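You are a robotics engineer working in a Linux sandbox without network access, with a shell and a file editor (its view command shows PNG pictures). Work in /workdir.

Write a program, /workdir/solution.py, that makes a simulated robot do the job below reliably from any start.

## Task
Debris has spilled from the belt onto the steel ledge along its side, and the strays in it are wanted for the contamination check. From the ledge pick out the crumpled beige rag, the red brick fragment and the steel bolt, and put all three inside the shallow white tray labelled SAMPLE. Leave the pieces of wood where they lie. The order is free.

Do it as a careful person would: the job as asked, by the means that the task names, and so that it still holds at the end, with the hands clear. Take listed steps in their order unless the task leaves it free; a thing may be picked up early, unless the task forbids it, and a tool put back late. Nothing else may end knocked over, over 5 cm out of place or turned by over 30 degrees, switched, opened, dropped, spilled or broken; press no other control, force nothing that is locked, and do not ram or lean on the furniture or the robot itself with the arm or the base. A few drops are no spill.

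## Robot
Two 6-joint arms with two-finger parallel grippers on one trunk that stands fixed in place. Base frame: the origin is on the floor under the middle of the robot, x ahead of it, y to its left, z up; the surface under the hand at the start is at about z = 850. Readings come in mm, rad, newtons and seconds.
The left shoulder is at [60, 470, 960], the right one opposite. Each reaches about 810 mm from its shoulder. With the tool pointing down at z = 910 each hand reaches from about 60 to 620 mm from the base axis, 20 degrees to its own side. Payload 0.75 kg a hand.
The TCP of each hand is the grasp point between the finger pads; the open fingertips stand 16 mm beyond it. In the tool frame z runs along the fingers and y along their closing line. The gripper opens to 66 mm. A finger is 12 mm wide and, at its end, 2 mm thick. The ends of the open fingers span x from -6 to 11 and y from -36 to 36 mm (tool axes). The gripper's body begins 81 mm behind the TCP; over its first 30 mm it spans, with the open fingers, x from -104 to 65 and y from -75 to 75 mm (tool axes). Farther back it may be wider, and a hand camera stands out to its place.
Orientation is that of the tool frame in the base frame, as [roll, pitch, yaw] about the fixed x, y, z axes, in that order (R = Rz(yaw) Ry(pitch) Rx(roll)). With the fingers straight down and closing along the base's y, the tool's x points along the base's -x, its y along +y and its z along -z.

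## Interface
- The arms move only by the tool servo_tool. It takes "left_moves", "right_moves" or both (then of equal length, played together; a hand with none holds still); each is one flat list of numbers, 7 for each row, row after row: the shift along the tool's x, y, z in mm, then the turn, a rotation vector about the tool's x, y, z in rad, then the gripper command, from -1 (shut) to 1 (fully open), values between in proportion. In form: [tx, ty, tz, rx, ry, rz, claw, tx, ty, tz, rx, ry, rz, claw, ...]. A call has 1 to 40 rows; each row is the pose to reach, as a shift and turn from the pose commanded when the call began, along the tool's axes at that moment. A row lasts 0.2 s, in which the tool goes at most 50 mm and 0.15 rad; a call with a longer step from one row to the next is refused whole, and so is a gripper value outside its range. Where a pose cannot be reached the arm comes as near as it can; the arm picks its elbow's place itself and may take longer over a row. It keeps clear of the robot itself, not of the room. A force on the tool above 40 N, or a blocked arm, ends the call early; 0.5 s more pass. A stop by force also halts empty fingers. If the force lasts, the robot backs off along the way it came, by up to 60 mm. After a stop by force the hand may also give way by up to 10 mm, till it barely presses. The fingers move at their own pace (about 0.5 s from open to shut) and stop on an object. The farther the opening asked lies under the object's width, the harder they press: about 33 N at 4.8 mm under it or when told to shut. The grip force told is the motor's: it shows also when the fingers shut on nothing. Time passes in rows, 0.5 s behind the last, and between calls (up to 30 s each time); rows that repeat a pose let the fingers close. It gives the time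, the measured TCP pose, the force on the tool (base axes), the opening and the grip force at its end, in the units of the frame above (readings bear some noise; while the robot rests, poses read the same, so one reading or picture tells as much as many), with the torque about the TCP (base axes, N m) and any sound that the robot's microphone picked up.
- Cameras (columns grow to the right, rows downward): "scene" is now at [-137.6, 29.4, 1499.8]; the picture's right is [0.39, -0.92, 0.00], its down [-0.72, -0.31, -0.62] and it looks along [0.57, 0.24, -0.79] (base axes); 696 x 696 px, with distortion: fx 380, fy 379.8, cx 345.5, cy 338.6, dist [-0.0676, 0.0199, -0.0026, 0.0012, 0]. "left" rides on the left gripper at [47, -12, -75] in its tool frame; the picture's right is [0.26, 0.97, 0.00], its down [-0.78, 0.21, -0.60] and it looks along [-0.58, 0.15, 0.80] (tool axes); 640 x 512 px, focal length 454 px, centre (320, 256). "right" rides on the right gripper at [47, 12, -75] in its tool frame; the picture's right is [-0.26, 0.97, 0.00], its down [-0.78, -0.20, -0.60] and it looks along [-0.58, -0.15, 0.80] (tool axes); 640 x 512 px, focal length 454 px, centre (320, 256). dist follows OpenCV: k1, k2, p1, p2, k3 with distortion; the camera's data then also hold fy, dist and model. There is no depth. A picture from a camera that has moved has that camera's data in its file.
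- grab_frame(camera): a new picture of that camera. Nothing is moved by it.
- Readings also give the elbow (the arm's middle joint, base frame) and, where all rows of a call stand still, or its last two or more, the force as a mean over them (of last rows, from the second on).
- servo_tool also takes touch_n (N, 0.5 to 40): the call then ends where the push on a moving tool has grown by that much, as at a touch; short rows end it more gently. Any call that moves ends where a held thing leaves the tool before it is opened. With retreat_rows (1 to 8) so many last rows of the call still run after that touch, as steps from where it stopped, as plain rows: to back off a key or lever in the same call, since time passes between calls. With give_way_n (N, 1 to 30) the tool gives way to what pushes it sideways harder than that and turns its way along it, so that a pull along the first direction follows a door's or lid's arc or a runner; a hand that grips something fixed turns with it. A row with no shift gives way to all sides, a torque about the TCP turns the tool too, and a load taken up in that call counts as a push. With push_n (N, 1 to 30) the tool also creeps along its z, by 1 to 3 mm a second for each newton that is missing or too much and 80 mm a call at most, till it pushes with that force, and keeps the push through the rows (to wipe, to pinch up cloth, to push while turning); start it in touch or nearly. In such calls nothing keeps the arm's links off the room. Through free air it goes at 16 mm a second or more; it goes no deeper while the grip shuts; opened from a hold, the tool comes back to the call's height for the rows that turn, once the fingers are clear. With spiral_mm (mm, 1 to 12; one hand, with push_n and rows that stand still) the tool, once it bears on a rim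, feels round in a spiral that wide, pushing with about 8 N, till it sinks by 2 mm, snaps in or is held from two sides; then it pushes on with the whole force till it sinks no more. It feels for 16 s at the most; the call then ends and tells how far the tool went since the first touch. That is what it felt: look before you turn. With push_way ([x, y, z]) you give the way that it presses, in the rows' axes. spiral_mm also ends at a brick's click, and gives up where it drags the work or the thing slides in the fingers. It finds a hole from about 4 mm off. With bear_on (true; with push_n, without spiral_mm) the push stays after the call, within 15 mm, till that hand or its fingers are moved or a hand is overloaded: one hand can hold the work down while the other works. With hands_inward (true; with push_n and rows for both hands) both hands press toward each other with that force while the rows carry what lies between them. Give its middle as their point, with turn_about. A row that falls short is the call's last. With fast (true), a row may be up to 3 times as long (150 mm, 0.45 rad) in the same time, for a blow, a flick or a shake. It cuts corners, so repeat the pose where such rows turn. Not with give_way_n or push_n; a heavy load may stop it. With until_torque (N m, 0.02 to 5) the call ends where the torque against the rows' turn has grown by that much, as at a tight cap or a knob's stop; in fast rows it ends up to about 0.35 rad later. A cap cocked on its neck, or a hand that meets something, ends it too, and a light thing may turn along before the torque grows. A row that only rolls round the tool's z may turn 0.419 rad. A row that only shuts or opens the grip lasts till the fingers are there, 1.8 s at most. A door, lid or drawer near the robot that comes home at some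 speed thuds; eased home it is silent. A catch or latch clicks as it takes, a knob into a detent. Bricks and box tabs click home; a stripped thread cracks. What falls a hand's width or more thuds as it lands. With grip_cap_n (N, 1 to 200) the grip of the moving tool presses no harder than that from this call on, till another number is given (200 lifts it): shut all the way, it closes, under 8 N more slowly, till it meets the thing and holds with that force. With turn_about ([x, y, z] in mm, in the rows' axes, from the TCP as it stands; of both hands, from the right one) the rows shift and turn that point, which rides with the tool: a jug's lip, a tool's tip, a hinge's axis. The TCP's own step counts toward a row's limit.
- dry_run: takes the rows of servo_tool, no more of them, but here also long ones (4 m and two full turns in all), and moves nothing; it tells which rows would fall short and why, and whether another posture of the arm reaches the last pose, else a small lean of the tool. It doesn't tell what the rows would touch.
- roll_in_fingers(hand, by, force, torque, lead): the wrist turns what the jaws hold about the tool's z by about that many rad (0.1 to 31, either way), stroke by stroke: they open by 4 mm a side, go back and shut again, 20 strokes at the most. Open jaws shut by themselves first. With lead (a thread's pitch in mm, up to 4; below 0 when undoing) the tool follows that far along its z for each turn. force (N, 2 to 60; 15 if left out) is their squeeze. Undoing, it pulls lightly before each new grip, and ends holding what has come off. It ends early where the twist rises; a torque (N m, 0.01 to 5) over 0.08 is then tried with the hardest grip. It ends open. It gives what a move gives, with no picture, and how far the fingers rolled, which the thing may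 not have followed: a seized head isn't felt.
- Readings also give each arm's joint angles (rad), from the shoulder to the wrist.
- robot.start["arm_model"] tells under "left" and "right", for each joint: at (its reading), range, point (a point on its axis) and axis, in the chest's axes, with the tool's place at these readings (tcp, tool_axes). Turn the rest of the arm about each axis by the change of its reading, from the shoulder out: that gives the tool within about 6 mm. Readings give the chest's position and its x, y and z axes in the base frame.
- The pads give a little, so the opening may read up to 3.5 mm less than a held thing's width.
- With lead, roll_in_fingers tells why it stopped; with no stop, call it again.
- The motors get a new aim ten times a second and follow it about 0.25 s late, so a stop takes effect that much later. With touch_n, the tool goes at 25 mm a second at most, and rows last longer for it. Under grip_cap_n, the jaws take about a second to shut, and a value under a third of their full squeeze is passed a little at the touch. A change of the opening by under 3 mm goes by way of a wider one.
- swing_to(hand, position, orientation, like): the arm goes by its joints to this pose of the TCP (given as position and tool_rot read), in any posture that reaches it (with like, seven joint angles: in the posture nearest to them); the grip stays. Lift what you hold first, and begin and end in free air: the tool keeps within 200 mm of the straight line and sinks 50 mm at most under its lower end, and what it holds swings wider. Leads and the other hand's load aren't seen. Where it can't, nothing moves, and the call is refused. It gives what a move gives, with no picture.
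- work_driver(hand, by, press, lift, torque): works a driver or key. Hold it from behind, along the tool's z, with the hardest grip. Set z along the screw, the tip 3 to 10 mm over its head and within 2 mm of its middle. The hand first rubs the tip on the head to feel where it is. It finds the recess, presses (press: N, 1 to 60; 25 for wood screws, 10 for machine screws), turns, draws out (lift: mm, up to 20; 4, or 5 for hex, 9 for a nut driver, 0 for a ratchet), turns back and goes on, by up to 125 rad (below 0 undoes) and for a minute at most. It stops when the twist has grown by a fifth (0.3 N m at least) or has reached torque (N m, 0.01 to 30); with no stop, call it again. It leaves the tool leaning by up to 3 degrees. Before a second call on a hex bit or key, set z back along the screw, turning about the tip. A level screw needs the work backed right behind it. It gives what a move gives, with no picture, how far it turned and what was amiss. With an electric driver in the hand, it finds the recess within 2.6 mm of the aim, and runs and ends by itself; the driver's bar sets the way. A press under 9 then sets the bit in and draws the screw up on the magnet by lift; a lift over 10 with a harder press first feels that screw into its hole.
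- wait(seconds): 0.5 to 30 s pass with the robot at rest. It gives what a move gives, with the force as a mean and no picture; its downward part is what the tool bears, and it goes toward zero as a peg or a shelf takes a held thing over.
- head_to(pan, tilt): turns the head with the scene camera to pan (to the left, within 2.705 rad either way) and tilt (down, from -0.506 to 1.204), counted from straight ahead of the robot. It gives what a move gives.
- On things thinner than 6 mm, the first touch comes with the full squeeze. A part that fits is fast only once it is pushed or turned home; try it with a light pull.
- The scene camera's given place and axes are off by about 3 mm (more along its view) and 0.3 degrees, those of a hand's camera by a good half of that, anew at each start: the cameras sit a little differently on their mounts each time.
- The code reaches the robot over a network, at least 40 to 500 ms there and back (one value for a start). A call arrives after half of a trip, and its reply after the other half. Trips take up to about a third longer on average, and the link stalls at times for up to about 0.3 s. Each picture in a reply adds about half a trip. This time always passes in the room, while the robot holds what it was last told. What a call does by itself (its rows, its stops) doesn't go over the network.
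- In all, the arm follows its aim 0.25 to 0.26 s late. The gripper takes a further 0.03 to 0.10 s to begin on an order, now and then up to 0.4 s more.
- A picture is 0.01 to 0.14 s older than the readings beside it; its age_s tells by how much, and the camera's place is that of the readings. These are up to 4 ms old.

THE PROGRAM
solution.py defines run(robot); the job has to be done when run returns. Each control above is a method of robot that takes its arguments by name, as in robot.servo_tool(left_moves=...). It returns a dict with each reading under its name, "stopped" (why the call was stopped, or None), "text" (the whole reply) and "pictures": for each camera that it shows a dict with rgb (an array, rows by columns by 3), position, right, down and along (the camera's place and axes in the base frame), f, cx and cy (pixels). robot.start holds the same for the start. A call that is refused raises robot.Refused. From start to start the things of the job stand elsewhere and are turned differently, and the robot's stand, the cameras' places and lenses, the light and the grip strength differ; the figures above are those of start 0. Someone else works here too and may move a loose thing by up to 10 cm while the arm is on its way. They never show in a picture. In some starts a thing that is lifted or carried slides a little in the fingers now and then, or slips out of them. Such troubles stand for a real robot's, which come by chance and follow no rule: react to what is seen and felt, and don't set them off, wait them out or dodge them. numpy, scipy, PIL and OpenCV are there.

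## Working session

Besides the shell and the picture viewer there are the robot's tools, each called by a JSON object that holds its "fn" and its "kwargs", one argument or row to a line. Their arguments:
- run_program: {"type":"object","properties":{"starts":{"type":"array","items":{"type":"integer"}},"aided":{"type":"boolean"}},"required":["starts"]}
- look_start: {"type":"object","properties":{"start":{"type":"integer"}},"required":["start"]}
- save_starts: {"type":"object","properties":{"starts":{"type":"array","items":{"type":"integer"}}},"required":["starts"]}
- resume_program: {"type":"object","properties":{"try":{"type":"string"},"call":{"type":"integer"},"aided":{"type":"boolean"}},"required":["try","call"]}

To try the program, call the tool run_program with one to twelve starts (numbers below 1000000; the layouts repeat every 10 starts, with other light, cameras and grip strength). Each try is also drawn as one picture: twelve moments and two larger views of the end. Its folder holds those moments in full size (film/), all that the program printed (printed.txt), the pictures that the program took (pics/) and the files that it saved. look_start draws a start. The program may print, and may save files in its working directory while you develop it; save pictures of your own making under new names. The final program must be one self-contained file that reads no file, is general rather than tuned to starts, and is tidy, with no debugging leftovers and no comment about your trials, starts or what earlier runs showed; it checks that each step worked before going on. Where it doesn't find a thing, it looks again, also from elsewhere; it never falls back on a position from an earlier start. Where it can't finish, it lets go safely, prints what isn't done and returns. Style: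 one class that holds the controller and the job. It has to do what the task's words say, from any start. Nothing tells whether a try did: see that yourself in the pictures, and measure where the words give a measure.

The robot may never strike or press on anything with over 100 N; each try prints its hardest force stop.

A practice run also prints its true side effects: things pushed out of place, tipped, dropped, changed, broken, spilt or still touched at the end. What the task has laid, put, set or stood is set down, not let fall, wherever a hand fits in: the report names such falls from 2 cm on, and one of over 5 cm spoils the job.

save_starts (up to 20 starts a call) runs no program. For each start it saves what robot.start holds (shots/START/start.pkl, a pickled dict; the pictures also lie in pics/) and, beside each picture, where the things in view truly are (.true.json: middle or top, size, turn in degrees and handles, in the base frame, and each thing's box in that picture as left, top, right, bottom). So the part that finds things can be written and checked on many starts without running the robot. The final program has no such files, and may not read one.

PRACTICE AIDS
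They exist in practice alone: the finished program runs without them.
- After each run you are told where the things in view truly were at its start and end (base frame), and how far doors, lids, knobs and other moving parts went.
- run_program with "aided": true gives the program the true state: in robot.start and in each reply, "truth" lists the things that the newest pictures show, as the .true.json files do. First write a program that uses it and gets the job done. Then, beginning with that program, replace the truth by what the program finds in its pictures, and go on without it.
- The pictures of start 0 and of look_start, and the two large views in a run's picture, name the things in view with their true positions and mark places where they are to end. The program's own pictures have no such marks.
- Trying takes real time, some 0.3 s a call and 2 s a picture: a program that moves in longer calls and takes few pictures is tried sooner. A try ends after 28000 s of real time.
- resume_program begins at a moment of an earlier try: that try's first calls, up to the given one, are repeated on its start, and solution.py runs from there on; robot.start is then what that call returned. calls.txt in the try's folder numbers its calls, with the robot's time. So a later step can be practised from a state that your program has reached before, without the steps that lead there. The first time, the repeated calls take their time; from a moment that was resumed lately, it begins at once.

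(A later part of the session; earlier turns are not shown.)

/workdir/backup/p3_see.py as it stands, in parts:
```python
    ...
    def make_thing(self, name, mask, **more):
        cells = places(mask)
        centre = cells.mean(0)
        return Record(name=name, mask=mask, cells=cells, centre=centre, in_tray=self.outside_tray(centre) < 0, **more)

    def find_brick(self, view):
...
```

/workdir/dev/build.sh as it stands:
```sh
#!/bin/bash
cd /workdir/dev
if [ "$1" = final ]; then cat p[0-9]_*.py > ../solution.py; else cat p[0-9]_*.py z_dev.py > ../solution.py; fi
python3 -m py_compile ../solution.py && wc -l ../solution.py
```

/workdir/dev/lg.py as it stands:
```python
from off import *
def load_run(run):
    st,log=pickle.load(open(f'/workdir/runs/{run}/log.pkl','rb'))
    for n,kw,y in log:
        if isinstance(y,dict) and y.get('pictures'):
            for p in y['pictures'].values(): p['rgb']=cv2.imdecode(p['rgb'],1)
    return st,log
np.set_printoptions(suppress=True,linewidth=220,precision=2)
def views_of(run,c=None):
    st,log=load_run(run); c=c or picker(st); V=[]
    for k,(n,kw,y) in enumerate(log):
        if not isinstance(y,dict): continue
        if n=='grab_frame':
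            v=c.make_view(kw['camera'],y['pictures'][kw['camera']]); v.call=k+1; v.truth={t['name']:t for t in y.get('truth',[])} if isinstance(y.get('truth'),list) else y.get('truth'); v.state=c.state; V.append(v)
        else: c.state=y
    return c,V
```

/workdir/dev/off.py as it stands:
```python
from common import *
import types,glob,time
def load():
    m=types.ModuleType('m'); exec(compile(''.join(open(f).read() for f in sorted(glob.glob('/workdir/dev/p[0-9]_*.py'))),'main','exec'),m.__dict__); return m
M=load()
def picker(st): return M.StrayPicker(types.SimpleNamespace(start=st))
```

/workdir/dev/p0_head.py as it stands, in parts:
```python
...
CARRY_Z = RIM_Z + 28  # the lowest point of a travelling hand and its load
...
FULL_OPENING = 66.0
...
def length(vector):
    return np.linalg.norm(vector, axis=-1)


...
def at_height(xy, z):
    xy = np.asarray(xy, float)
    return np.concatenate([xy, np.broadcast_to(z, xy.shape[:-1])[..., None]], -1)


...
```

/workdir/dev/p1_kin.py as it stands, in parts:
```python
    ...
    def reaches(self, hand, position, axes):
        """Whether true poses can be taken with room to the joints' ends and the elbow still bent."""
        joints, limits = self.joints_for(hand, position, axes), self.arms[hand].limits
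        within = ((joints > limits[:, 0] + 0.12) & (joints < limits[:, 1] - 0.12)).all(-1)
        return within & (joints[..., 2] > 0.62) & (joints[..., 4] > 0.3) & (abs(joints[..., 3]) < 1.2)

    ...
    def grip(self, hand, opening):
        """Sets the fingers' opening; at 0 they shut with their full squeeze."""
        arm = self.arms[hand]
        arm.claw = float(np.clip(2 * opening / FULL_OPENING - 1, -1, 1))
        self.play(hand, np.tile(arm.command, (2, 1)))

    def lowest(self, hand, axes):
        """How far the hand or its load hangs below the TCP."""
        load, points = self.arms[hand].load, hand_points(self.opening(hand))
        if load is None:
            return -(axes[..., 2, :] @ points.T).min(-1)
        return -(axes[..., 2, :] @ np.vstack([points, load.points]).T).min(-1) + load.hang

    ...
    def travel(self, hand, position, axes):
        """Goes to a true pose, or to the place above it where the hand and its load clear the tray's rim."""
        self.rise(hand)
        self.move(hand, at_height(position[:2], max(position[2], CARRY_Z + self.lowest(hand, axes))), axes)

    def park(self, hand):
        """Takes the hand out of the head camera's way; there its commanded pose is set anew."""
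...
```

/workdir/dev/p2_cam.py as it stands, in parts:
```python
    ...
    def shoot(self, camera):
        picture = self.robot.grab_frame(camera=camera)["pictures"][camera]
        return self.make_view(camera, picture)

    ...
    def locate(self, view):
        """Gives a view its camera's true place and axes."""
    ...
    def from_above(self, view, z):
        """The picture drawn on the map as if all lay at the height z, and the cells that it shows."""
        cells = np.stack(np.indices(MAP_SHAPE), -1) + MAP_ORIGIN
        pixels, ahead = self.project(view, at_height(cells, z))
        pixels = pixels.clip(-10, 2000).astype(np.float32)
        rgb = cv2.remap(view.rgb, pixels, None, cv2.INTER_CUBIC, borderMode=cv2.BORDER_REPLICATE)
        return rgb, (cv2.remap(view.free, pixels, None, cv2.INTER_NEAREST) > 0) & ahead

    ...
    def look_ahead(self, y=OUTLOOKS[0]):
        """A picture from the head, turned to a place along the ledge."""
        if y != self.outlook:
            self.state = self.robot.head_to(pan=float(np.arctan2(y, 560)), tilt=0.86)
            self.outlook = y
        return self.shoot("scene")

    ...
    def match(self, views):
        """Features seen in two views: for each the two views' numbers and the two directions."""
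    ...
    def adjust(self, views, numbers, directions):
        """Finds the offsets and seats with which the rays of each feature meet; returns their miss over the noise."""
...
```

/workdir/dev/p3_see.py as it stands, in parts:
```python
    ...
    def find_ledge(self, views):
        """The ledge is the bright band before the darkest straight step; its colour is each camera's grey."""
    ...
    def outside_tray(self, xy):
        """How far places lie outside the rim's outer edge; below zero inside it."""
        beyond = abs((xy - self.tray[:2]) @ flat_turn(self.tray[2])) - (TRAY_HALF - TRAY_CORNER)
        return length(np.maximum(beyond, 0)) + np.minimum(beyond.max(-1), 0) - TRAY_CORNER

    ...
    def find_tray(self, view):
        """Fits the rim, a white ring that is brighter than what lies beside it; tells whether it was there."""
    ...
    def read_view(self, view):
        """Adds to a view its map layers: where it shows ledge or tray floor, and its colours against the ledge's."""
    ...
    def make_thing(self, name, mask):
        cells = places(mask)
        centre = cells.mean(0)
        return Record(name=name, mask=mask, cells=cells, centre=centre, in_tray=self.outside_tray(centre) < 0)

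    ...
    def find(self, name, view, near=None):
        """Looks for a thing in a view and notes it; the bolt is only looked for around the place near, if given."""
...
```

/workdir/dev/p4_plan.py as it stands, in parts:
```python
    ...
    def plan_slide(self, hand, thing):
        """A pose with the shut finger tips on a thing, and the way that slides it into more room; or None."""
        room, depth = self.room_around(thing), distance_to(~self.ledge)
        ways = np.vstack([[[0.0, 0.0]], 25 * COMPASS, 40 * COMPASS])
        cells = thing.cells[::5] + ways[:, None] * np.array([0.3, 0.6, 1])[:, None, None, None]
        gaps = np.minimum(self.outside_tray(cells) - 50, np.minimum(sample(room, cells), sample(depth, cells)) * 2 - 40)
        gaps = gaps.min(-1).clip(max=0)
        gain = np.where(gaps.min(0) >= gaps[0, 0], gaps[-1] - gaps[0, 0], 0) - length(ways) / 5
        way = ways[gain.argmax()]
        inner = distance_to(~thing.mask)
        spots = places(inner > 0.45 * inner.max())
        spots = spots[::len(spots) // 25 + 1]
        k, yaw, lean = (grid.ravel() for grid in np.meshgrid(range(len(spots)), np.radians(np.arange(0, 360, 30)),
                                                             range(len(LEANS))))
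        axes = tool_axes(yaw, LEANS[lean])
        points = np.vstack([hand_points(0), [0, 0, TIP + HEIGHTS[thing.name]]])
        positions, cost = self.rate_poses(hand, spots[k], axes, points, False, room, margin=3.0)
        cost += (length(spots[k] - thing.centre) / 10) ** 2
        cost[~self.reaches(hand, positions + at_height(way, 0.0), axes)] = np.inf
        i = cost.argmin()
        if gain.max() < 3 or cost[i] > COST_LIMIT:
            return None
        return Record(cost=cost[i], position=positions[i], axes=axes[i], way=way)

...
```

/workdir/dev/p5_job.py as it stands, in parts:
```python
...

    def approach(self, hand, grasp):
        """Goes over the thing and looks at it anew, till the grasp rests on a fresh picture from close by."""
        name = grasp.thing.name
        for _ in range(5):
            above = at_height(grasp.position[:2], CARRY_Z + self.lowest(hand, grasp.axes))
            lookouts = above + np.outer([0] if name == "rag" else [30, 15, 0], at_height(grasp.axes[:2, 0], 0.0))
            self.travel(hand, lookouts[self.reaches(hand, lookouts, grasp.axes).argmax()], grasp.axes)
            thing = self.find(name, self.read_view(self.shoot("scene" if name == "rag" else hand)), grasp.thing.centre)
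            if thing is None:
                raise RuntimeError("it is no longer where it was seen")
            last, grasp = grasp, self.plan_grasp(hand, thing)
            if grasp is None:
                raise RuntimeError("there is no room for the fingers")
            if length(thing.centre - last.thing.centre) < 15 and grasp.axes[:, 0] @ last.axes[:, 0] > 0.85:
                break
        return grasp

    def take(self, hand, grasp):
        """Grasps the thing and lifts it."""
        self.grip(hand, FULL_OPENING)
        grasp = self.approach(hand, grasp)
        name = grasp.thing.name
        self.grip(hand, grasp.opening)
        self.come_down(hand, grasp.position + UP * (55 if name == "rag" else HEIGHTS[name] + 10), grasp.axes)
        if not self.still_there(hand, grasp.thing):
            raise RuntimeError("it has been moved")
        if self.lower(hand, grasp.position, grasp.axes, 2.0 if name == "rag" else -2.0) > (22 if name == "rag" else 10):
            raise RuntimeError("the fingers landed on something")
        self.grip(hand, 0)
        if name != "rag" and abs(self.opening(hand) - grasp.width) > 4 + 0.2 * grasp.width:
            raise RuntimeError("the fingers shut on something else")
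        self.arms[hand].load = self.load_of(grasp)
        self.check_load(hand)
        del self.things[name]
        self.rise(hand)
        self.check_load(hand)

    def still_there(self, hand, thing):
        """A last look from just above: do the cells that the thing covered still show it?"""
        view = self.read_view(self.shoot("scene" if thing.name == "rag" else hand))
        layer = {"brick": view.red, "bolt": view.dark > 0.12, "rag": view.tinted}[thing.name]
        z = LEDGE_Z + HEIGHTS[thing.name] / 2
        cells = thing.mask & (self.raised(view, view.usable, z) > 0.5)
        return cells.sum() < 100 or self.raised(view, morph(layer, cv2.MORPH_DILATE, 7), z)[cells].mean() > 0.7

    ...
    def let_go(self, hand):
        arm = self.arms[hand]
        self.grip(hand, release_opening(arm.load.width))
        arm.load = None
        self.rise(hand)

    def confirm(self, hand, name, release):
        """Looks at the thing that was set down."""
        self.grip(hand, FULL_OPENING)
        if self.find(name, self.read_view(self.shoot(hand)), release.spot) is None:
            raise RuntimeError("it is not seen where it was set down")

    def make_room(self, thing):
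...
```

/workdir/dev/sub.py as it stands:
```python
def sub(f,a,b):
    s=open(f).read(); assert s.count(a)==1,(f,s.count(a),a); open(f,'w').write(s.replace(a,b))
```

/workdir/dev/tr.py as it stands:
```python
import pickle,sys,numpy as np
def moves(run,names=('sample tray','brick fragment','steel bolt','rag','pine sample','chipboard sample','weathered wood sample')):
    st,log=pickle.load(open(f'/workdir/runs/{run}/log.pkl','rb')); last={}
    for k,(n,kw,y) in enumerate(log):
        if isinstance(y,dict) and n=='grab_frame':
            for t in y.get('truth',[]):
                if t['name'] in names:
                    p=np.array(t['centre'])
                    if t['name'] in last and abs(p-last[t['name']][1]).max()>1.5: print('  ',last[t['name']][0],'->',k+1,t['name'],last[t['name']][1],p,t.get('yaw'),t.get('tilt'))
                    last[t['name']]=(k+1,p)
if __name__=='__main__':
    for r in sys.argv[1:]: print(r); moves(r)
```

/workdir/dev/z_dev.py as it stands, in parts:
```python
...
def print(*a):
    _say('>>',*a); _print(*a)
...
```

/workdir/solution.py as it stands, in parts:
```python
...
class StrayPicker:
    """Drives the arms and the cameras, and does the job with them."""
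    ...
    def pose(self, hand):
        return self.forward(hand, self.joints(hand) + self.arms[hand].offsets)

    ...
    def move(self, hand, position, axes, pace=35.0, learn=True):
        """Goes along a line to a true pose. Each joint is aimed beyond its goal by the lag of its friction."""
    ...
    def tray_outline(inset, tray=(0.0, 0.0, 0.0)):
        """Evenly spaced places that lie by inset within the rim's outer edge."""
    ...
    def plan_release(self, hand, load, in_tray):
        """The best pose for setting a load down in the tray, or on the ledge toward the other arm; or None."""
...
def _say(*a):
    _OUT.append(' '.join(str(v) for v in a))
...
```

View /workdir/pics/tray_moved.png

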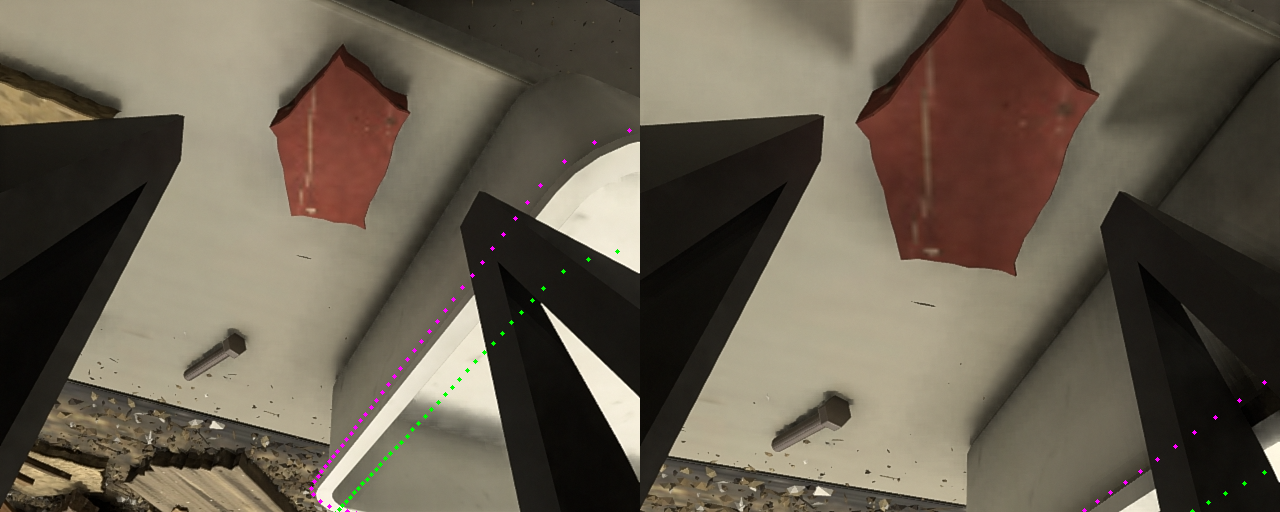

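```bash
cd /workdir/runs; sed -n '/\[9[0-9] /,/\[153 /p' 012_start104/trace.txt | cut -c1-130; echo; sed -n '/\[16[5-9] /,/\[191 /p' 012_start108/trace.txt | cut -c1-130
```

```text
[90 181s] find brick right [330.3  51.5] n2499 in True
[96 197s] find_tray True [347.5, 161.0, 1.62] fit 0.00
[96 197s] find brick scene [334.3  53.3] n2164 in True
[96 197s] find bolt scene [375. -43.] n591 in False score 0.00
[96 197s] find rag scene [367.9 437.2] n23159 in False
[96 197s] plan_grasp right c7.9 p[381. -53. 870.] lean 19 ytilt 9 roll 1.0 op 34 w 12 off [-1.5 -4.7]
[96 197s] plan_release right c9.3 p[298. 114. 880.] lean 23 ytilt -21 roll -1.9
[96 197s] plan_grasp left None
[97 202s] grip right 66 -> 65.9 at [ 293.  -466.9 1102.8]
[100 213s] move right [353. -46. 976.] miss [ 1.1  0.9 -3.5] 0.3deg F [-17. -20.  -6.]
[101 213s] find bolt right [374.4 -43.9] n563 in False score 0.00
[101 213s] plan_grasp right c7.3 p[380. -54. 870.] lean 19 ytilt 9 roll 1.0 op 34 w 11 off [-1.5 -4.8]
[102 215s] grip right 34 -> 34.1 at [354.8 -43.7 972.3]
[103 217s] move right [380. -54. 973.] miss [-0.1 -0.5 -1.1] 0.3deg F [-19. -18.  -6.]
[104 219s] move right [380. -54. 945.] miss [-0.6 -1.8 -0.4] 0.4deg F [4. 4. 7.]
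[105 220s] move right [380. -54. 925.] miss [ 0.9 -0.8 -1. ] 0.3deg F [-0.  0.  4.]
[106 222s] move right [380. -54. 910.] miss [ 0.8 -1.1 -0.4] 0.3deg F [3. 4. 6.]
[107 224s] move right [380. -54. 899.] miss [-0.  -0.5 -1.8] 0.1deg F [3. 4. 6.]
[108 225s] move right [380. -54. 893.] miss [-0.3 -0.2  1. ] 0.3deg F [-1.  0.  4.]
[109 225s] still_there True
[110 227s] move right [380. -54. 888.] miss [ 0.4 -0.5 -0.2] 0.4deg F [-0.  0.  5.] low
[111 229s] move right [380. -54. 882.] miss [ 1.3 -0.4  1.2] 0.1deg F [4. 3. 6.] low
[112 230s] move right [380. -54. 876.] miss [0.4 0.1 0.9] 0.3deg F [3. 4. 6.] low
[113 232s] move right [380. -54. 873.] miss [-0.2  0.5  0.4] 0.3deg F [5. 4. 6.] low
[114 233s] move right [380. -54. 870.] miss [0.2 0.7 0.3] 0.3deg F [5. 4. 6.] low
[115 234s] move right [380. -54. 867.] miss [-0.4  0.5  0.1] 0.3deg F [1. 1. 5.] low
[116 236s] move right [380. -54. 864.] miss [0.  1.  2.6] 0.3deg F [ 1. -1.  9.] low
[117 237s] move right [380. -54. 861.] miss [0.1 0.9 5.4] 0.3deg F [ 2.  0. 12.] low
[118 239s] lower right left -3.6 at [380.4 -53.2 866.5]
[119 240s] grip right 0 -> 6.2 at [379.8 -52.4 866.8]
[120 243s] move right [380. -52. 973.] miss [ 0.  -0.1 -8.2] 1.2deg F [ -1.  -1. -10.]
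[120 243s] plan_release right c9.6 p[298. 114. 880.] lean 23 ytilt -21 roll -1.9
[121 245s] move right [380. -53. 973.] miss [-0.3 -0.4  0.2] 0.1deg F [ -3.  -3. -10.]
[124 256s] move right [298. 114. 979.] miss [-1.   1.9  0.2] 0.6deg F [ -8. -24.  -6.]
[125 256s] find_tray True [342.5, 162.0, 1.61] fit 0.00
[126 258s] move right [298. 114. 979.] miss [-0.8  0.3 -0.3] 0.3deg F [ 5. 11. -1.]
[127 260s] move right [298. 114. 957.] miss [-1.4 -1.2 -5.7] 0.8deg F [ 7. 16. -2.]
[128 261s] move right [298. 114. 937.] miss [-2.4  0.8 -0.1] 0.4deg F [13. 33.  3.]
[129 263s] move right [298. 114. 922.] miss [ 0.  -0.3  0.3] 0.2deg F [3. 6. 7.]
[130 265s] move right [298. 114. 911.] miss [ 0.4 -0.2 -0.4] 0.3deg F [2. 7. 6.]
[131 266s] move right [298. 114. 905.] miss [ 0.7 -0.5  0.2] 0.3deg F [2. 7. 7.]
[132 268s] move right [298. 114. 899.] miss [ 0.7 -1.  -1.1] 0.3deg F [ 4. 10.  5.] low
[133 269s] move right [298. 114. 893.] miss [-0.4 -1.3 -5.6] 0.4deg F [ -6. -13.   1.] low
[134 271s] move right [298. 114. 887.] miss [2.1 1.1 0.5] 0.6deg F [-4. -9.  2.] low
[135 273s] move right [298. 114. 884.] miss [-1.5 -3.  -3.6] 1.2deg F [2. 6. 5.] low
[136 274s] move right [298. 114. 881.] miss [-0.8  0.  -1.8] 0.2deg F [-2. -4.  2.] low
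[137 276s] move right [298. 114. 878.] miss [-2.5  0.6 -1. ] 0.3deg F [3. 8. 5.] low
[138 278s] move right [298. 114. 875.] miss [ 0.1  0.2 -0.1] 0.4deg F [1. 5. 5.] low
[139 279s] move right [298. 114. 872.] miss [-0.2  1.2  1.3] 0.5deg F [ 3. 10.  8.] low
[140 280s] move right [298. 114. 869.] miss [-0.7 -0.7  2.9] 0.4deg F [ -6. -16.   2.] low
[141 282s] move right [298. 114. 866.] miss [0.8 0.6 4.9] 0.7deg F [-0.  4.  8.] low
[142 284s] lower right left -8.9 at [298.6 114.2 870.8]
[143 285s] grip right 27 -> 27.3 at [298.5 115.1 872.1]
[144 288s] move right [298. 115. 975.] miss [-0.1 -2.  -2.8] 0.8deg F [ -1.  -3. -10.]
[145 289s] grip right 66 -> 65.9 at [298.6 113.7 975.4]
[146 289s] find bolt right [302.  120.5] n572 in True score 0.00
[152 306s] find_tray True [343.0, 158.5, 1.62] fit 0.00
[152 306s] find brick scene [334.   51.5] n2154 in True
[152 306s] find bolt scene [306. 121.] n571 in True score 0.00
[152 306s] find rag scene [367.7 436.6] n23431 in False
[152 306s] plan_grasp right None
[152 306s] plan_grasp left c0.2 p[372. 432. 866.] lean 0 ytilt 0 roll 0.2 op 66.0 w 5 off [0. 0.]
[152 306s] plan_release left c0.1 p[345. 210. 873.] lean 0 ytilt 0 roll 0.1
[153 310s] grip left 66 -> 65.8 at [ 297.9  463.6 1107.2]

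[166 340s] move left [404. 166. 973.] miss [ 1.8 -0.5  6.5] 0.7deg F [ 11. -11.  -0.]
[167 340s] find_tray True [363.0, 176.0, 1.57] fit 0.00
[168 342s] move left [404. 166. 973.] miss [1.2 0.5 0.8] 0.3deg F [1. 0. 4.]
[169 344s] move left [404. 166. 951.] miss [-0.4 -1.1  0.4] 0.2deg F [ 3. -2.  7.]
[170 345s] move left [404. 166. 931.] miss [ 0.2 -1.1  1.4] 0.1deg F [ 3. -3.  6.]
[171 347s] move left [404. 166. 916.] miss [-1.2  0.8  0.5] 0.2deg F [ 2. -3.  6.]
[172 348s] move left [404. 166. 905.] miss [ 0.7  1.  -0.7] 0.3deg F [ 2. -1.  6.]
[173 350s] move left [404. 166. 899.] miss [-0.3  1.  -1.2] 0.2deg F [-2.  0.  4.]
[174 351s] move left [404. 166. 892.] miss [0.5 0.4 1. ] 0.1deg F [ 3. -4.  5.] low
[175 353s] move left [404. 166. 886.] miss [0.4 0.4 0.1] 0.3deg F [ 1. -1.  5.] low
[176 354s] move left [404. 166. 880.] miss [1.  0.1 0.3] 0.2deg F [ 3. -2.  6.] low
[177 356s] move left [404. 166. 877.] miss [-0.  -0.7  1.1] 0.2deg F [ 4. -3.  5.] low
[178 357s] move left [404. 166. 874.] miss [-1.2 -0.5  0.3] 0.3deg F [ 2. -0.  5.] low
[179 359s] move left [404. 166. 871.] miss [-1.4 -0.2  2.3] 0.1deg F [-7.  5.  5.] low
[180 360s] move left [404. 166. 868.] miss [ 0.1 -1.2  3.5] 0.5deg F [ 3. -5. 12.] low
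[181 362s] move left [404. 166. 865.] miss [ 0.6 -1.5  6.3] 0.6deg F [ 3. -3. 13.] low
[182 364s] lower left left -2.9 at [403.4 165.7 871.1]
[183 365s] grip left 27 -> 26.4 at [404.8 166.9 871.4]
[184 368s] move left [405. 167. 970.] miss [-2.6  1.4 -3.1] 0.4deg F [ -1.   0. -10.]
[185 369s] grip left 66 -> 65.6 at [402.7 168.6 968.2]
[186 369s] find bolt left [401.5 167. ] n574 in True score 0.00
[191 382s] find_tray True [358.0, 175.0, 1.57] fit 0.00
```

```bash
cd /workdir/dev; grep -v ' move ' ../runs/012_start101/trace.txt | sed -n '/\[11[0-9] /,/\[145 /p' | cut -c1-150; python3 - <<'E'
from lg import *
c,V=views_of('012_start101')
cal=V[:13]; n,d=c.match(cal); c.adjust(cal,n,d)
for v in V: c.locate(v)
c.find_tray(V[13]); c.find_ledge([V[13]]+cal[1:])
v=[v for v in V if 130<v.call<143 and v.camera!='scene'][-1]; print(v.call)
c.read_view(v)
rgb,_=c.from_above(v,850)
sl=np.s_[70:290,760:980]
lay=[rgb[sl],np.dstack([(v.dark[sl]*400).clip(0,255)]*3).astype(np.uint8),np.dstack([v.usable[sl],v.tinted[sl],v.red[sl]]).astype(np.uint8)*255]
lay=[cv2.resize(l,(400,400)) for l in lay]
cv2.imwrite('/workdir/pics/bolt101.png',np.hstack([cv2.resize(v.rgb,(500,400))]+lay)[...,::-1])
E
```

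```text
[116 268s] lower right left -0.6 at [460.7 -79.1 866.2]
[117 269s] grip right 0 -> 6.7 at [461.5 -80.1 866.1]
[118 272s] plan_release right c6.7 p[298. 114. 878.] lean 23 ytilt 3 roll 0.2
[120 277s] find_tray True [330.0, 147.5, 1.59] fit 0.00
[135 308s] lower right left -4.2 at [297.7 114.1 873.4]
[136 309s] grip right 27 -> 26.8 at [296.7 114.3 873.1]
[138 314s] grip right 66 -> 65.8 at [296.3 115.2 975. ]
[139 314s] find bolt right None score 0.00
>> The bolt: it is not seen where it was set down
[144 328s] find_tray True [330.0, 147.5, 1.59] fit 0.00
[144 328s] find brick scene [301.   40.1] n2085 in True
[144 328s] find bolt scene [298. 123.] n583 in True score 0.00
[144 328s] find rag scene [368.9 433.7] n24115 in False
[144 328s] plan_grasp right None
[144 328s] plan_grasp left c0.1 p[372. 432. 866.] lean 0 ytilt 0 roll 0.1 op 66.0 w 5 off [0. 0.]
[144 328s] plan_release left c0.4 p[390. 165. 873.] lean 0 ytilt 0 roll 0.7
[145 332s] grip left 66 -> 65.7 at [ 300.3  460.9 1107.8]
139
```

View /workdir/pics/bolt101.png

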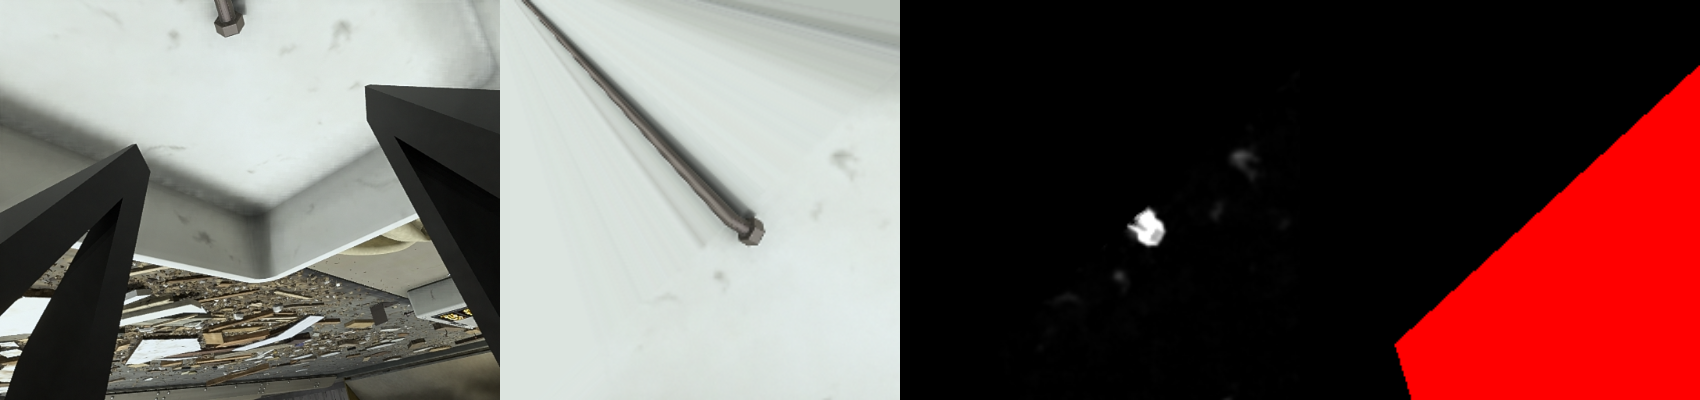

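```bash
cd /workdir/dev; python3 - <<'E'
from sub import sub
s=open('p5_job.py').read()
i=s.index("    def approach(self"); j=s.index("    def take(self")
s=s[:i]+'''    def hover(self, hand, plan):
        """Opens the hand at travelling height where its camera has the plan's spot well in the picture."""
        above = at_height(plan.position[:2], CARRY_Z + self.lowest(hand, plan.axes))
        shift = plan.axes[:2, 2] * (above[2] - plan.position[2]) / plan.axes[2, 2] + 30 * plan.axes[:2, 0]
        lookouts = np.linspace(above + at_height(shift, 0.0), above, 4)
        self.travel(hand, lookouts[self.reaches(hand, lookouts, plan.axes).argmax()], plan.axes)
        if self.arms[hand].claw < 1:
            self.grip(hand, FULL_OPENING)

    def look_at(self, hand, thing):
        """A view from the hand; the rag is too large for that and is looked at from the head."""
        return self.read_view(self.look_ahead(thing.outlook) if thing.name == "rag" else self.shoot(hand))

    def approach(self, hand, plan, planner):
        """Goes over the thing and looks anew at it and at the tray, till the plan rests on fresh pictures."""
        for _ in range(5):
            self.hover(hand, plan)
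            self.find_tray(self.look_ahead())
            thing = self.find(plan.thing.name, self.look_at(hand, plan.thing), plan.thing.centre)
            if thing is None:
                raise RuntimeError("it is no longer where it was seen")
            last, plan = plan, planner(hand, thing)
            if plan is None:
                raise RuntimeError("the plan no longer fits what is seen")
            if length(thing.centre - last.thing.centre) < 15 and plan.axes[:, 0] @ last.axes[:, 0] > 0.85:
                break
        return plan

'''+s[j:]
open('p5_job.py','w').write(s)
sub('p5_job.py','''        self.grip(hand, FULL_OPENING)
        grasp = self.approach(hand, grasp)
''','''        grasp = self.approach(hand, grasp, self.plan_grasp)
''')
sub('p5_job.py','''view = self.read_view(self.shoot("scene" if thing.name == "rag" else hand))''','''view = self.look_at(hand, thing)''')
sub('p5_job.py','''        """Looks at the thing that was set down."""
        self.grip(hand, FULL_OPENING)
        if self.find(name, self.read_view(self.shoot(hand)), release.spot) is None:
            raise RuntimeError("it is not seen where it was set down")
''','''        """Looks for the thing where it was set down: from the hand, else from the head."""
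        self.hover(hand, release)
        if self.find(name, self.read_view(self.shoot(hand)), release.spot) is None:
            self.park(hand)
            if self.find(name, self.read_view(self.look_ahead()), release.spot) is None:
                raise RuntimeError("it is not seen where it was set down")
''')
sub('p5_job.py','''        arm = self.arms[hand]
        self.travel(hand, slide.position, slide.axes)
        self.grip(hand, 0)
''','''        arm, slide = self.arms[hand], self.approach(hand, slide, self.plan_slide)
        self.grip(hand, 0)
''')
sub('p4_plan.py',"axes=axes[i], way=way)","axes=axes[i], thing=thing, way=way)")
sub('p3_see.py',"in_tray=self.outside_tray(centre) < 0)","in_tray=self.outside_tray(centre) < 0,\n                      outlook=self.outlook)")
E
./build.sh; sed -n 1,75p p5_job.py
```

```text
1097 ../solution.py
    # ---------------------------------------------------------------- picking and placing

    def hover(self, hand, plan):
        """Opens the hand at travelling height where its camera has the plan's spot well in the picture."""
        above = at_height(plan.position[:2], CARRY_Z + self.lowest(hand, plan.axes))
        shift = plan.axes[:2, 2] * (above[2] - plan.position[2]) / plan.axes[2, 2] + 30 * plan.axes[:2, 0]
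        lookouts = np.linspace(above + at_height(shift, 0.0), above, 4)
        self.travel(hand, lookouts[self.reaches(hand, lookouts, plan.axes).argmax()], plan.axes)
        if self.arms[hand].claw < 1:
            self.grip(hand, FULL_OPENING)

    def look_at(self, hand, thing):
        """A view from the hand; the rag is too large for that and is looked at from the head."""
        return self.read_view(self.look_ahead(thing.outlook) if thing.name == "rag" else self.shoot(hand))

    def approach(self, hand, plan, planner):
        """Goes over the thing and looks anew at it and at the tray, till the plan rests on fresh pictures."""
        for _ in range(5):
            self.hover(hand, plan)
            self.find_tray(self.look_ahead())
            thing = self.find(plan.thing.name, self.look_at(hand, plan.thing), plan.thing.centre)
            if thing is None:
                raise RuntimeError("it is no longer where it was seen")
            last, plan = plan, planner(hand, thing)
            if plan is None:
                raise RuntimeError("the plan no longer fits what is seen")
            if length(thing.centre - last.thing.centre) < 15 and plan.axes[:, 0] @ last.axes[:, 0] > 0.85:
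                break
        return plan

    def take(self, hand, grasp):
        """Grasps the thing and lifts it."""
        grasp = self.approach(hand, grasp, self.plan_grasp)
        name = grasp.thing.name
        self.grip(hand, grasp.opening)
        self.come_down(hand, grasp.position + UP * (55 if name == "rag" else HEIGHTS[name] + 10), grasp.axes)
        if not self.still_there(hand, grasp.thing):
            raise RuntimeError("it has been moved")
        if self.lower(hand, grasp.position, grasp.axes, 2.0 if name == "rag" else -2.0) > (22 if name == "rag" else 10):
            raise RuntimeError("the fingers landed on something")
        self.grip(hand, 0)
        if name != "rag" and abs(self.opening(hand) - grasp.width) > 4 + 0.2 * grasp.width:
            raise RuntimeError("the fingers shut on something else")
        self.arms[hand].load = self.load_of(grasp)
        self.check_load(hand)
        del self.things[name]
        self.rise(hand)
        self.check_load(hand)

    def still_there(self, hand, thing):
        """A last look from just above: do the cells that the thing covered still show it?"""
        view = self.look_at(hand, thing)
        layer = {"brick": view.red, "bolt": view.dark > 0.12, "rag": view.tinted}[thing.name]
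        z = LEDGE_Z + HEIGHTS[thing.name] / 2
        cells = thing.mask & (self.raised(view, view.usable, z) > 0.5)
        return cells.sum() < 100 or self.raised(view, morph(layer, cv2.MORPH_DILATE, 7), z)[cells].mean() > 0.7

    def check_load(self, hand):
        if self.opening(hand) < 1:
            self.arms[hand].load = None
            raise RuntimeError("the fingers are empty")

    def carry(self, hand, in_tray):
        """Takes the load over a free place, and anew if the tray has been moved meanwhile; returns the release."""
        for _ in range(4):
            release, tray = self.plan_release(hand, self.arms[hand].load, in_tray), self.tray
            if release is None:
                raise RuntimeError("there is no place within reach")
            self.travel(hand, release.position, release.axes)
            self.check_load(hand)
            view = self.look_ahead()
            self.find_tray(view)
            if abs(self.outside_tray(self.tray_outline(0, tray))).max() < 9:
                return release
            self.read_view(view)
```

```bash
cd /workdir/dev; python3 - <<'E'
from sub import sub
sub('p5_job.py','''            release, tray = self.plan_release(hand, self.arms[hand].load, in_tray), self.tray
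''','''            release = self.plan_release(hand, self.arms[hand].load, in_tray)
''')
sub('p5_job.py','''            view = self.look_ahead()
            self.find_tray(view)
            if abs(self.outside_tray(self.tray_outline(0, tray))).max() < 9:
                return release
            self.read_view(view)
            for thing in [thing for thing in self.things.values() if thing.in_tray]:
                self.find(thing.name, view, thing.centre + self.tray[:2] - tray[:2])
''','''            if not self.follow_tray():
                return release
''')
sub('p5_job.py','''            self.find_tray(self.look_ahead())
            thing = self.find(plan''','''            self.follow_tray()
            thing = self.find(plan''')
sub('p5_job.py','''    def approach(self''','''    def follow_tray(self):
        """Looks at the tray and tells whether it has been moved; if so, the things in it are looked for too."""
        before, view = self.tray, self.look_ahead()
        self.find_tray(view)
        if abs(self.outside_tray(self.tray_outline(0, before))).max() < 9:
            return False
        self.read_view(view)
        for thing in [thing for thing in self.things.values() if thing.in_tray]:
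            self.find(thing.name, view, thing.centre + self.tray[:2] - before[:2])
        return True

    def approach(self''')
E
cat > z_fault.py <<'E'


# ======== fault injection (development only) ========
_done=set()
_carry0=StrayPicker.carry; _find0=StrayPicker.find
def _carry(s,hand,in_tray):
    name=s.arms[hand].load.thing.name
    if name not in _done:
        _done.add(name)
        if name=='bolt':
            raise RuntimeError('injected trouble with load')
        rel=s.plan_release(hand,s.arms[hand].load,in_tray); p,a=s.pose(hand)
        s.move(hand,at_height(p[:2]+(rel.position[:2]-p[:2])*(0.15 if name=='brick' else 0.55),p[2]),a)
        s.grip(hand,66); s.grip(hand,0); _say('>> injected drop',name)
    return _carry0(s,hand,in_tray)
def _find(s,name,view,near=None):
    if name=='bolt' and view.camera=='scene' and 'bolt' not in _done: return None
    return _find0(s,name,view,near)
StrayPicker.carry=_carry; StrayPicker.find=_find
E
./build.sh; cat z_fault.py >> ../solution.py
```

```text
1103 ../solution.py
```

{"fn": "run_program", "kwargs": {
  "starts": [21,24,26],
  "aided": true
}}

```text
start 21: the program ran to its end; ended at 819 s after 344 calls; force stops 1, the hardest at 40 N; side effects: none; picture: runs/013_start21/film.png
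truly, at the start (base frame, mm): brick fragment middle [262.0, -90.0, 859.0], turned 125.0 degrees; sample tray middle [324.0, 149.0, 887.0], turned 91.0 degrees; steel bolt middle [456.0, -76.0, 856.0], turned 38.0 degrees; rag middle [353.0, 448.0, 861.0], its own corners [[345.0, 475.0, 851.0], [293.0, 423.0, 851.0], [259.0, 393.0, 851.0], [485.0, 457.0, 851.0]], 46% lying open; pine splinter middle [607.0, 378.0, 853.0], turned -48.0 degrees; pine splinter middle [608.0, 300.0, 853.0], turned -34.0 degrees; pine splinter middle [612.0, 438.0, 852.0], turned -66.0 degrees; pine sample middle [300.0, 610.0, 857.0], turned -90.0 degrees; pine splinter middle [654.0, 480.0, 852.0], turned -38.0 degrees; chipboard sample middle [301.0, -220.0, 857.0], turned -90.0 degrees; plastic tray middle [355.0, -740.0, 887.0], turned -90.0 degrees; weathered wood sample middle [430.0, -230.0, 857.0], turned -90.0 degrees; plaster lump middle [624.0, 142.0, 856.0], turned -47.0 degrees; weathered splinter middle [607.0, -421.0, 892.0], turned -127.0 degrees; pine splinter middle [599.0, 607.0, 852.0], turned -90.0 degrees; plastic trim piece middle [732.0, 388.0, 868.0], turned -30.0 degrees
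truly, at the end (base frame, mm): brick fragment middle [287.0, 45.0, 863.0], turned 114.0 degrees; sample tray middle [321.0, 147.0, 887.0], turned 91.0 degrees; steel bolt middle [332.0, 105.0, 860.0], turned 123.0 degrees; rag middle [318.0, 310.0, 894.0], its own corners [[312.0, 361.0, 852.0], [230.0, 291.0, 894.0], [229.0, 269.0, 855.0], [423.0, 285.0, 876.0]], 33% lying open; pine sample middle [300.0, 610.0, 857.0], turned -90.0 degrees; chipboard sample middle [301.0, -220.0, 857.0], turned -90.0 degrees; plastic tray middle [355.0, -740.0, 887.0], turned -90.0 degrees; weathered wood sample middle [430.0, -230.0, 857.0], turned -90.0 degrees; weathered splinter middle [607.0, -421.0, 892.0], turned -127.0 degrees; chipboard chip middle [598.0, -388.0, 868.0], turned -130.0 degrees; pine splinter middle [612.0, 438.0, 852.0], turned -66.0 degrees; pine splinter middle [622.0, -522.0, 867.0], turned -3.0 degrees; pine splinter middle [607.0, 378.0, 853.0], turned -48.0 degrees; pine splinter middle [599.0, 607.0, 852.0], turned -90.0 degrees; pine splinter middle [626.0, -355.0, 868.0], turned -103.0 degrees; pine splinter middle [608.0, 300.0, 853.0], turned -34.0 degrees
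The brick: the fingers are empty
The bolt: injected trouble with load
The rag: the fingers are empty
The rag: it is no longer where it was seen
The rag: it is no longer where it was seen
The rag: it is no longer where it was seen
The rag: it is no longer where it was seen
The rag: it is no longer where it was seen
The rag: it is no longer where it was seen
The rag: it is no longer where it was seen
Not in the tray: rag

start 24: the program ran to its end; ended at 1410 s after 590 calls; force stops 4, the hardest at 40 N; side effects: none; picture: runs/013_start24/film.png
truly, at the start (base frame, mm): brick fragment middle [339.0, -120.0, 859.0], turned 45.0 degrees; sample tray middle [343.0, 163.0, 887.0], turned -87.0 degrees; steel bolt middle [370.0, -43.0, 856.0], turned -16.0 degrees; rag middle [353.0, 448.0, 861.0], its own corners [[345.0, 475.0, 851.0], [293.0, 423.0, 851.0], [259.0, 393.0, 851.0], [485.0, 457.0, 851.0]], 46% lying open; chipboard sample middle [301.0, -220.0, 857.0], turned -90.0 degrees; weathered wood sample middle [430.0, -230.0, 857.0], turned -90.0 degrees; pine sample middle [300.0, 610.0, 857.0], turned -90.0 degrees; pine splinter middle [608.0, 300.0, 853.0], turned -34.0 degrees; pine splinter middle [607.0, 377.0, 853.0], turned -48.0 degrees; pine splinter middle [612.0, 438.0, 852.0], turned -66.0 degrees; plaster lump middle [641.0, -60.0, 869.0], turned -62.0 degrees; weathered offcut middle [639.0, -69.0, 857.0], turned -136.0 degrees; plaster lump middle [651.0, 0.0, 869.0], turned -149.0 degrees; pine splinter middle [658.0, -102.0, 867.0], turned -158.0 degrees
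truly, at the end (base frame, mm): brick fragment middle [321.0, 56.0, 863.0], turned -75.0 degrees; sample tray middle [339.0, 161.0, 887.0], turned -87.0 degrees; steel bolt middle [370.0, -43.0, 856.0], turned -16.0 degrees; rag middle [368.0, 183.0, 865.0], its own corners [[395.0, 281.0, 857.0], [335.0, 212.0, 854.0], [348.0, 104.0, 856.0], [455.0, 175.0, 856.0]], 27% lying open; pine sample middle [300.0, 610.0, 857.0], turned -90.0 degrees; chipboard sample middle [301.0, -220.0, 857.0], turned -90.0 degrees; plastic tray middle [355.0, -740.0, 887.0], turned -90.0 degrees; weathered wood sample middle [430.0, -230.0, 857.0], turned -90.0 degrees; weathered splinter middle [607.0, -421.0, 892.0], turned -127.0 degrees; chipboard chip middle [598.0, -388.0, 868.0], turned -130.0 degrees; pine splinter middle [612.0, 438.0, 852.0], turned -66.0 degrees; pine splinter middle [622.0, -523.0, 867.0], turned -4.0 degrees; pine splinter middle [607.0, 377.0, 853.0], turned -48.0 degrees; pine splinter middle [599.0, 607.0, 852.0], turned -90.0 degrees; pine splinter middle [626.0, -355.0, 868.0], turned -103.0 degrees; pine splinter middle [608.0, 300.0, 853.0], turned -34.0 degrees
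truly, parts that move: emergency stop slides from 0 (shut) to 8 (open) mm: 0 at the start, 0 to 0 on the way, 0 at the end
The brick: the fingers are empty
The brick: stopped in row 4 (right hand): the force on the tool passed its limit at 40 N (the readings are from after the stop); the commanded pose is now the measured one
The brick: stopped in row 4 (right hand): the force on the tool passed its limit at 40 N (the readings are from after the stop); the commanded pose is now the measured one
The bolt: it is no longer where it was seen
The rag: the fingers are empty
Not in the tray: bolt

start 26: the program ran to its end; ended at 853 s after 387 calls; force stops 0; side effects: none; picture: runs/013_start26/film.png
truly, at the start (base frame, mm): brick fragment middle [260.0, -86.0, 859.0], turned -94.0 degrees; sample tray middle [335.0, 206.0, 887.0], turned -81.0 degrees; steel bolt middle [373.0, -181.0, 856.0], turned 6.0 degrees; rag middle [353.0, 498.0, 861.0], its own corners [[345.0, 525.0, 851.0], [293.0, 473.0, 851.0], [259.0, 443.0, 851.0], [485.0, 507.0, 851.0]], 46% lying open; pine splinter middle [608.0, 350.0, 853.0], turned -34.0 degrees; pine splinter middle [607.0, 428.0, 853.0], turned -48.0 degrees; plastic tray middle [355.0, -690.0, 887.0], turned -90.0 degrees; pine splinter middle [612.0, 488.0, 852.0], turned -66.0 degrees; plaster lump middle [624.0, 192.0, 856.0], turned -47.0 degrees; pine splinter middle [654.0, 530.0, 852.0], turned -38.0 degrees; pine sample middle [300.0, 660.0, 857.0], turned -90.0 degrees; weathered splinter middle [607.0, -371.0, 892.0], turned -127.0 degrees; plastic trim piece middle [740.0, 366.0, 863.0], turned -14.0 degrees; chipboard sample middle [301.0, -170.0, 857.0], turned -90.0 degrees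; plastic trim piece middle [732.0, 438.0, 868.0], turned -30.0 degrees; pine splinter middle [622.0, -472.0, 867.0], turned -3.0 degrees
truly, at the end (base frame, mm): brick fragment middle [384.0, 105.0, 863.0], turned -73.0 degrees; sample tray middle [335.0, 206.0, 887.0], turned -81.0 degrees; steel bolt middle [310.0, 92.0, 860.0], turned 102.0 degrees; rag middle [347.0, 321.0, 875.0], its own corners [[384.0, 342.0, 854.0], [275.0, 295.0, 856.0], [249.0, 255.0, 855.0], [433.0, 313.0, 937.0]], 35% lying open; pine sample middle [300.0, 660.0, 857.0], turned -90.0 degrees; plastic tray middle [355.0, -690.0, 887.0], turned -90.0 degrees; chipboard sample middle [301.0, -170.0, 857.0], turned -90.0 degrees; weathered splinter middle [607.0, -371.0, 892.0], turned -127.0 degrees; pine splinter middle [607.0, 428.0, 853.0], turned -48.0 degrees; pine splinter middle [622.0, -472.0, 867.0], turned -3.0 degrees; weathered wood sample middle [430.0, -180.0, 857.0], turned -90.0 degrees; chipboard chip middle [598.0, -338.0, 868.0], turned -130.0 degrees; pine splinter middle [608.0, 350.0, 853.0], turned -34.0 degrees; pine splinter middle [599.0, 657.0, 852.0], turned -90.0 degrees; pine splinter middle [654.0, 530.0, 852.0], turned -38.0 degrees; pine splinter middle [626.0, -305.0, 868.0], turned -103.0 degrees
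The brick: the fingers are empty
The bolt: injected trouble with load
The rag: the fingers are empty
The rag: it has been moved
The rag: it has been moved
The rag: it has been moved
The rag: it has been moved
The rag: it has been moved
The rag: it has been moved
The rag: it has been moved
Not in the tray: rag
```

```bash
cd /workdir/dev; ./build.sh final; grep -c inject ../solution.py; grep -v ' move ' ../runs/013_start21/trace.txt | sed -n '/injected drop rag/,$p' | head -24 | cut -c1-160; echo ......; grep -v ' move ' ../runs/013_start26/trace.txt | sed -n '/injected drop rag/,$p' | head -24 | cut -c1-160; python3 tr.py 013_start21 013_start24 013_start26
```

```text
1050 ../solution.py
0
>> injected drop rag
[281 648s] plan_release left c0.1 p[345. 210. 873.] lean 0 ytilt 0 roll 0.4
>> The rag: the fingers are empty
[283 653s] grip left 16 -> 16.4 at [ 344.7  209.3 1142.1]
[287 662s] find_tray True [328.5, 146.5, 1.59] fit 0.00
[287 662s] find brick scene [293.5  46.3] n2257 in True
[287 662s] find bolt scene [337.6 103.5] n566 in True score 0.00
[287 662s] find rag scene [350.8 312.6] n16993 in False
[287 662s] plan_grasp right None
[287 662s] plan_grasp left c8.7 p[324. 283. 871.] lean 19 ytilt -0 roll -0.7 op 66.0 w 5 off [0. 0.]
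[287 662s] plan_release left c0.0 p[345. 210. 873.] lean 0 ytilt 0 roll 0.0
[290 674s] grip left 66 -> 66.0 at [325.1 272.2 970.3]
[291 674s] find_tray True [328.5, 146.5, 1.59] fit 0.00
[292 674s] find rag scene None
>> The rag: it is no longer where it was seen
[296 685s] find_tray True [328.5, 146.5, 1.59] fit 0.00
[296 685s] find brick scene [293.6  46.3] n2254 in True
[296 685s] find bolt scene [337.6 103.5] n566 in True score 0.00
[296 685s] find rag scene [351.5 312. ] n16805 in False
[296 685s] plan_grasp right None
[296 685s] plan_grasp left c8.7 p[324. 283. 871.] lean 19 ytilt -0 roll -0.7 op 66.0 w 5 off [0. 0.]
[296 685s] plan_release left c0.0 p[345. 210. 873.] lean 0 ytilt 0 roll 0.0
[299 696s] find_tray True [328.5, 146.5, 1.59] fit 0.00
[300 696s] find rag scene None
......
>> injected drop rag
[268 597s] plan_release left c0.1 p[330. 210. 873.] lean 0 ytilt 0 roll 0.7
>> The rag: the fingers are empty
[270 603s] grip left 16 -> 16.1 at [ 329.2  209.3 1142. ]
[274 611s] find_tray True [340.5, 204.0, 1.72] fit 0.00
[274 611s] find brick scene [396.6 102.3] n2091 in True
[274 611s] find bolt scene [315.3  89.1] n554 in True score 0.00
[274 611s] find rag scene [375.8 317.2] n21959 in False
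[274 611s] plan_grasp right None
[274 611s] plan_grasp left c1.4 p[360. 311. 870.] lean 5 ytilt -0 roll -1.1 op 66.0 w 5 off [0. 0.]
[274 611s] plan_release left c0.0 p[330. 210. 873.] lean 0 ytilt 0 roll -0.0
[277 623s] grip left 66 -> 66.0 at [355.8 334.4 964.4]
[278 623s] find_tray True [340.5, 204.0, 1.72] fit 0.00
[279 623s] find rag scene [379.7 308.3] n17217 in False
[279 623s] plan_grasp left c1.6 p[360. 300. 870.] lean 0 ytilt 0 roll -0.6 op 66.0 w 5 off [0. 0.]
[280 627s] grip left 66 -> 66.0 at [356.6 333.8 964.9]
[286 636s] still_there False
>> The rag: it has been moved
[291 647s] find_tray True [340.5, 204.0, 1.72] fit 0.00
[291 647s] find brick scene [396.7 102.3] n2081 in True
[291 647s] find bolt scene [315.3  89.1] n554 in True score 0.00
[291 647s] find rag scene [376.  316.8] n22233 in False
[291 647s] plan_grasp right None
[291 647s] plan_grasp left c1.4 p[360. 311. 870.] lean 5 ytilt -0 roll -1.1 op 66.0 w 5 off [0. 0.]
013_start21
   54 -> 79 brick fragment [262. -90. 859.] [261. -71. 859.] 125.0 0
   92 -> 107 brick fragment [261. -71. 859.] [289.  46. 965.] 113.0 4
   107 -> 128 brick fragment [289.  46. 965.] [289.  46. 863.] 114.0 0
   163 -> 177 steel bolt [456. -76. 856.] [ 264. -108.  977.] 101.0 25
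   177 -> 198 steel bolt [ 264. -108.  977.] [ 264. -107.  856.] 102.0 30
   214 -> 227 steel bolt [ 264. -107.  856.] [333. 102. 966.] 124.0 17
   227 -> 247 brick fragment [289.  46. 863.] [287.  45. 863.] 114.0 0
   227 -> 247 sample tray [324. 149. 887.] [321. 147. 887.] 91.0 0
   227 -> 247 steel bolt [333. 102. 966.] [332. 105. 860.] 123.0 30
   262 -> 287 rag [353. 448. 861.] [318. 310. 894.] None None
013_start24
   56 -> 79 brick fragment [ 339. -120.  859.] [335. -95. 859.] 46.0 0
   92 -> 106 brick fragment [335. -95. 859.] [324.  57. 967.] -74.0 11
   106 -> 109 brick fragment [324.  57. 967.] [325.  58. 974.] -73.0 12
   109 -> 114 brick fragment [325.  58. 974.] [265. -85. 974.] 106.0 2
   114 -> 132 brick fragment [265. -85. 974.] [263. -87. 859.] 106.0 0
   148 -> 163 brick fragment [263. -87. 859.] [324.  58. 968.] -75.0 11
   163 -> 170 brick fragment [324.  58. 968.] [264. -87. 967.] 105.0 2
   170 -> 188 brick fragment [264. -87. 967.] [265. -86. 859.] 105.0 0
   204 -> 220 brick fragment [265. -86. 859.] [325.  54. 965.] -74.0 11
   220 -> 239 brick fragment [325.  54. 965.] [320.  56. 863.] -75.0 0
   220 -> 239 sample tray [343. 163. 887.] [339. 161. 887.] -87.0 0
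   393 -> 418 rag [353. 448. 861.] [309. 271. 875.] None None
   430 -> 448 rag [309. 271. 875.] [ 340.  174. 1082.] None None
   448 -> 470 rag [ 340.  174. 1082.] [368. 183. 865.] None None
013_start26
   55 -> 75 brick fragment [260. -86. 859.] [268. -56. 859.] -94.0 0
   93 -> 107 brick fragment [268. -56. 859.] [386. 106. 963.] -70.0 2
   107 -> 124 brick fragment [386. 106. 963.] [384. 105. 863.] -73.0 0
   159 -> 171 steel bolt [ 373. -181.  856.] [270. -65. 957.] 101.0 31
   171 -> 189 steel bolt [270. -65. 957.] [270. -65. 856.] 102.0 30
   205 -> 217 steel bolt [270. -65. 856.] [310.  91. 962.] 102.0 26
   217 -> 235 steel bolt [310.  91. 962.] [310.  92. 860.] 102.0 30
   249 -> 274 rag [353. 498. 861.] [347. 320. 875.] None None
```

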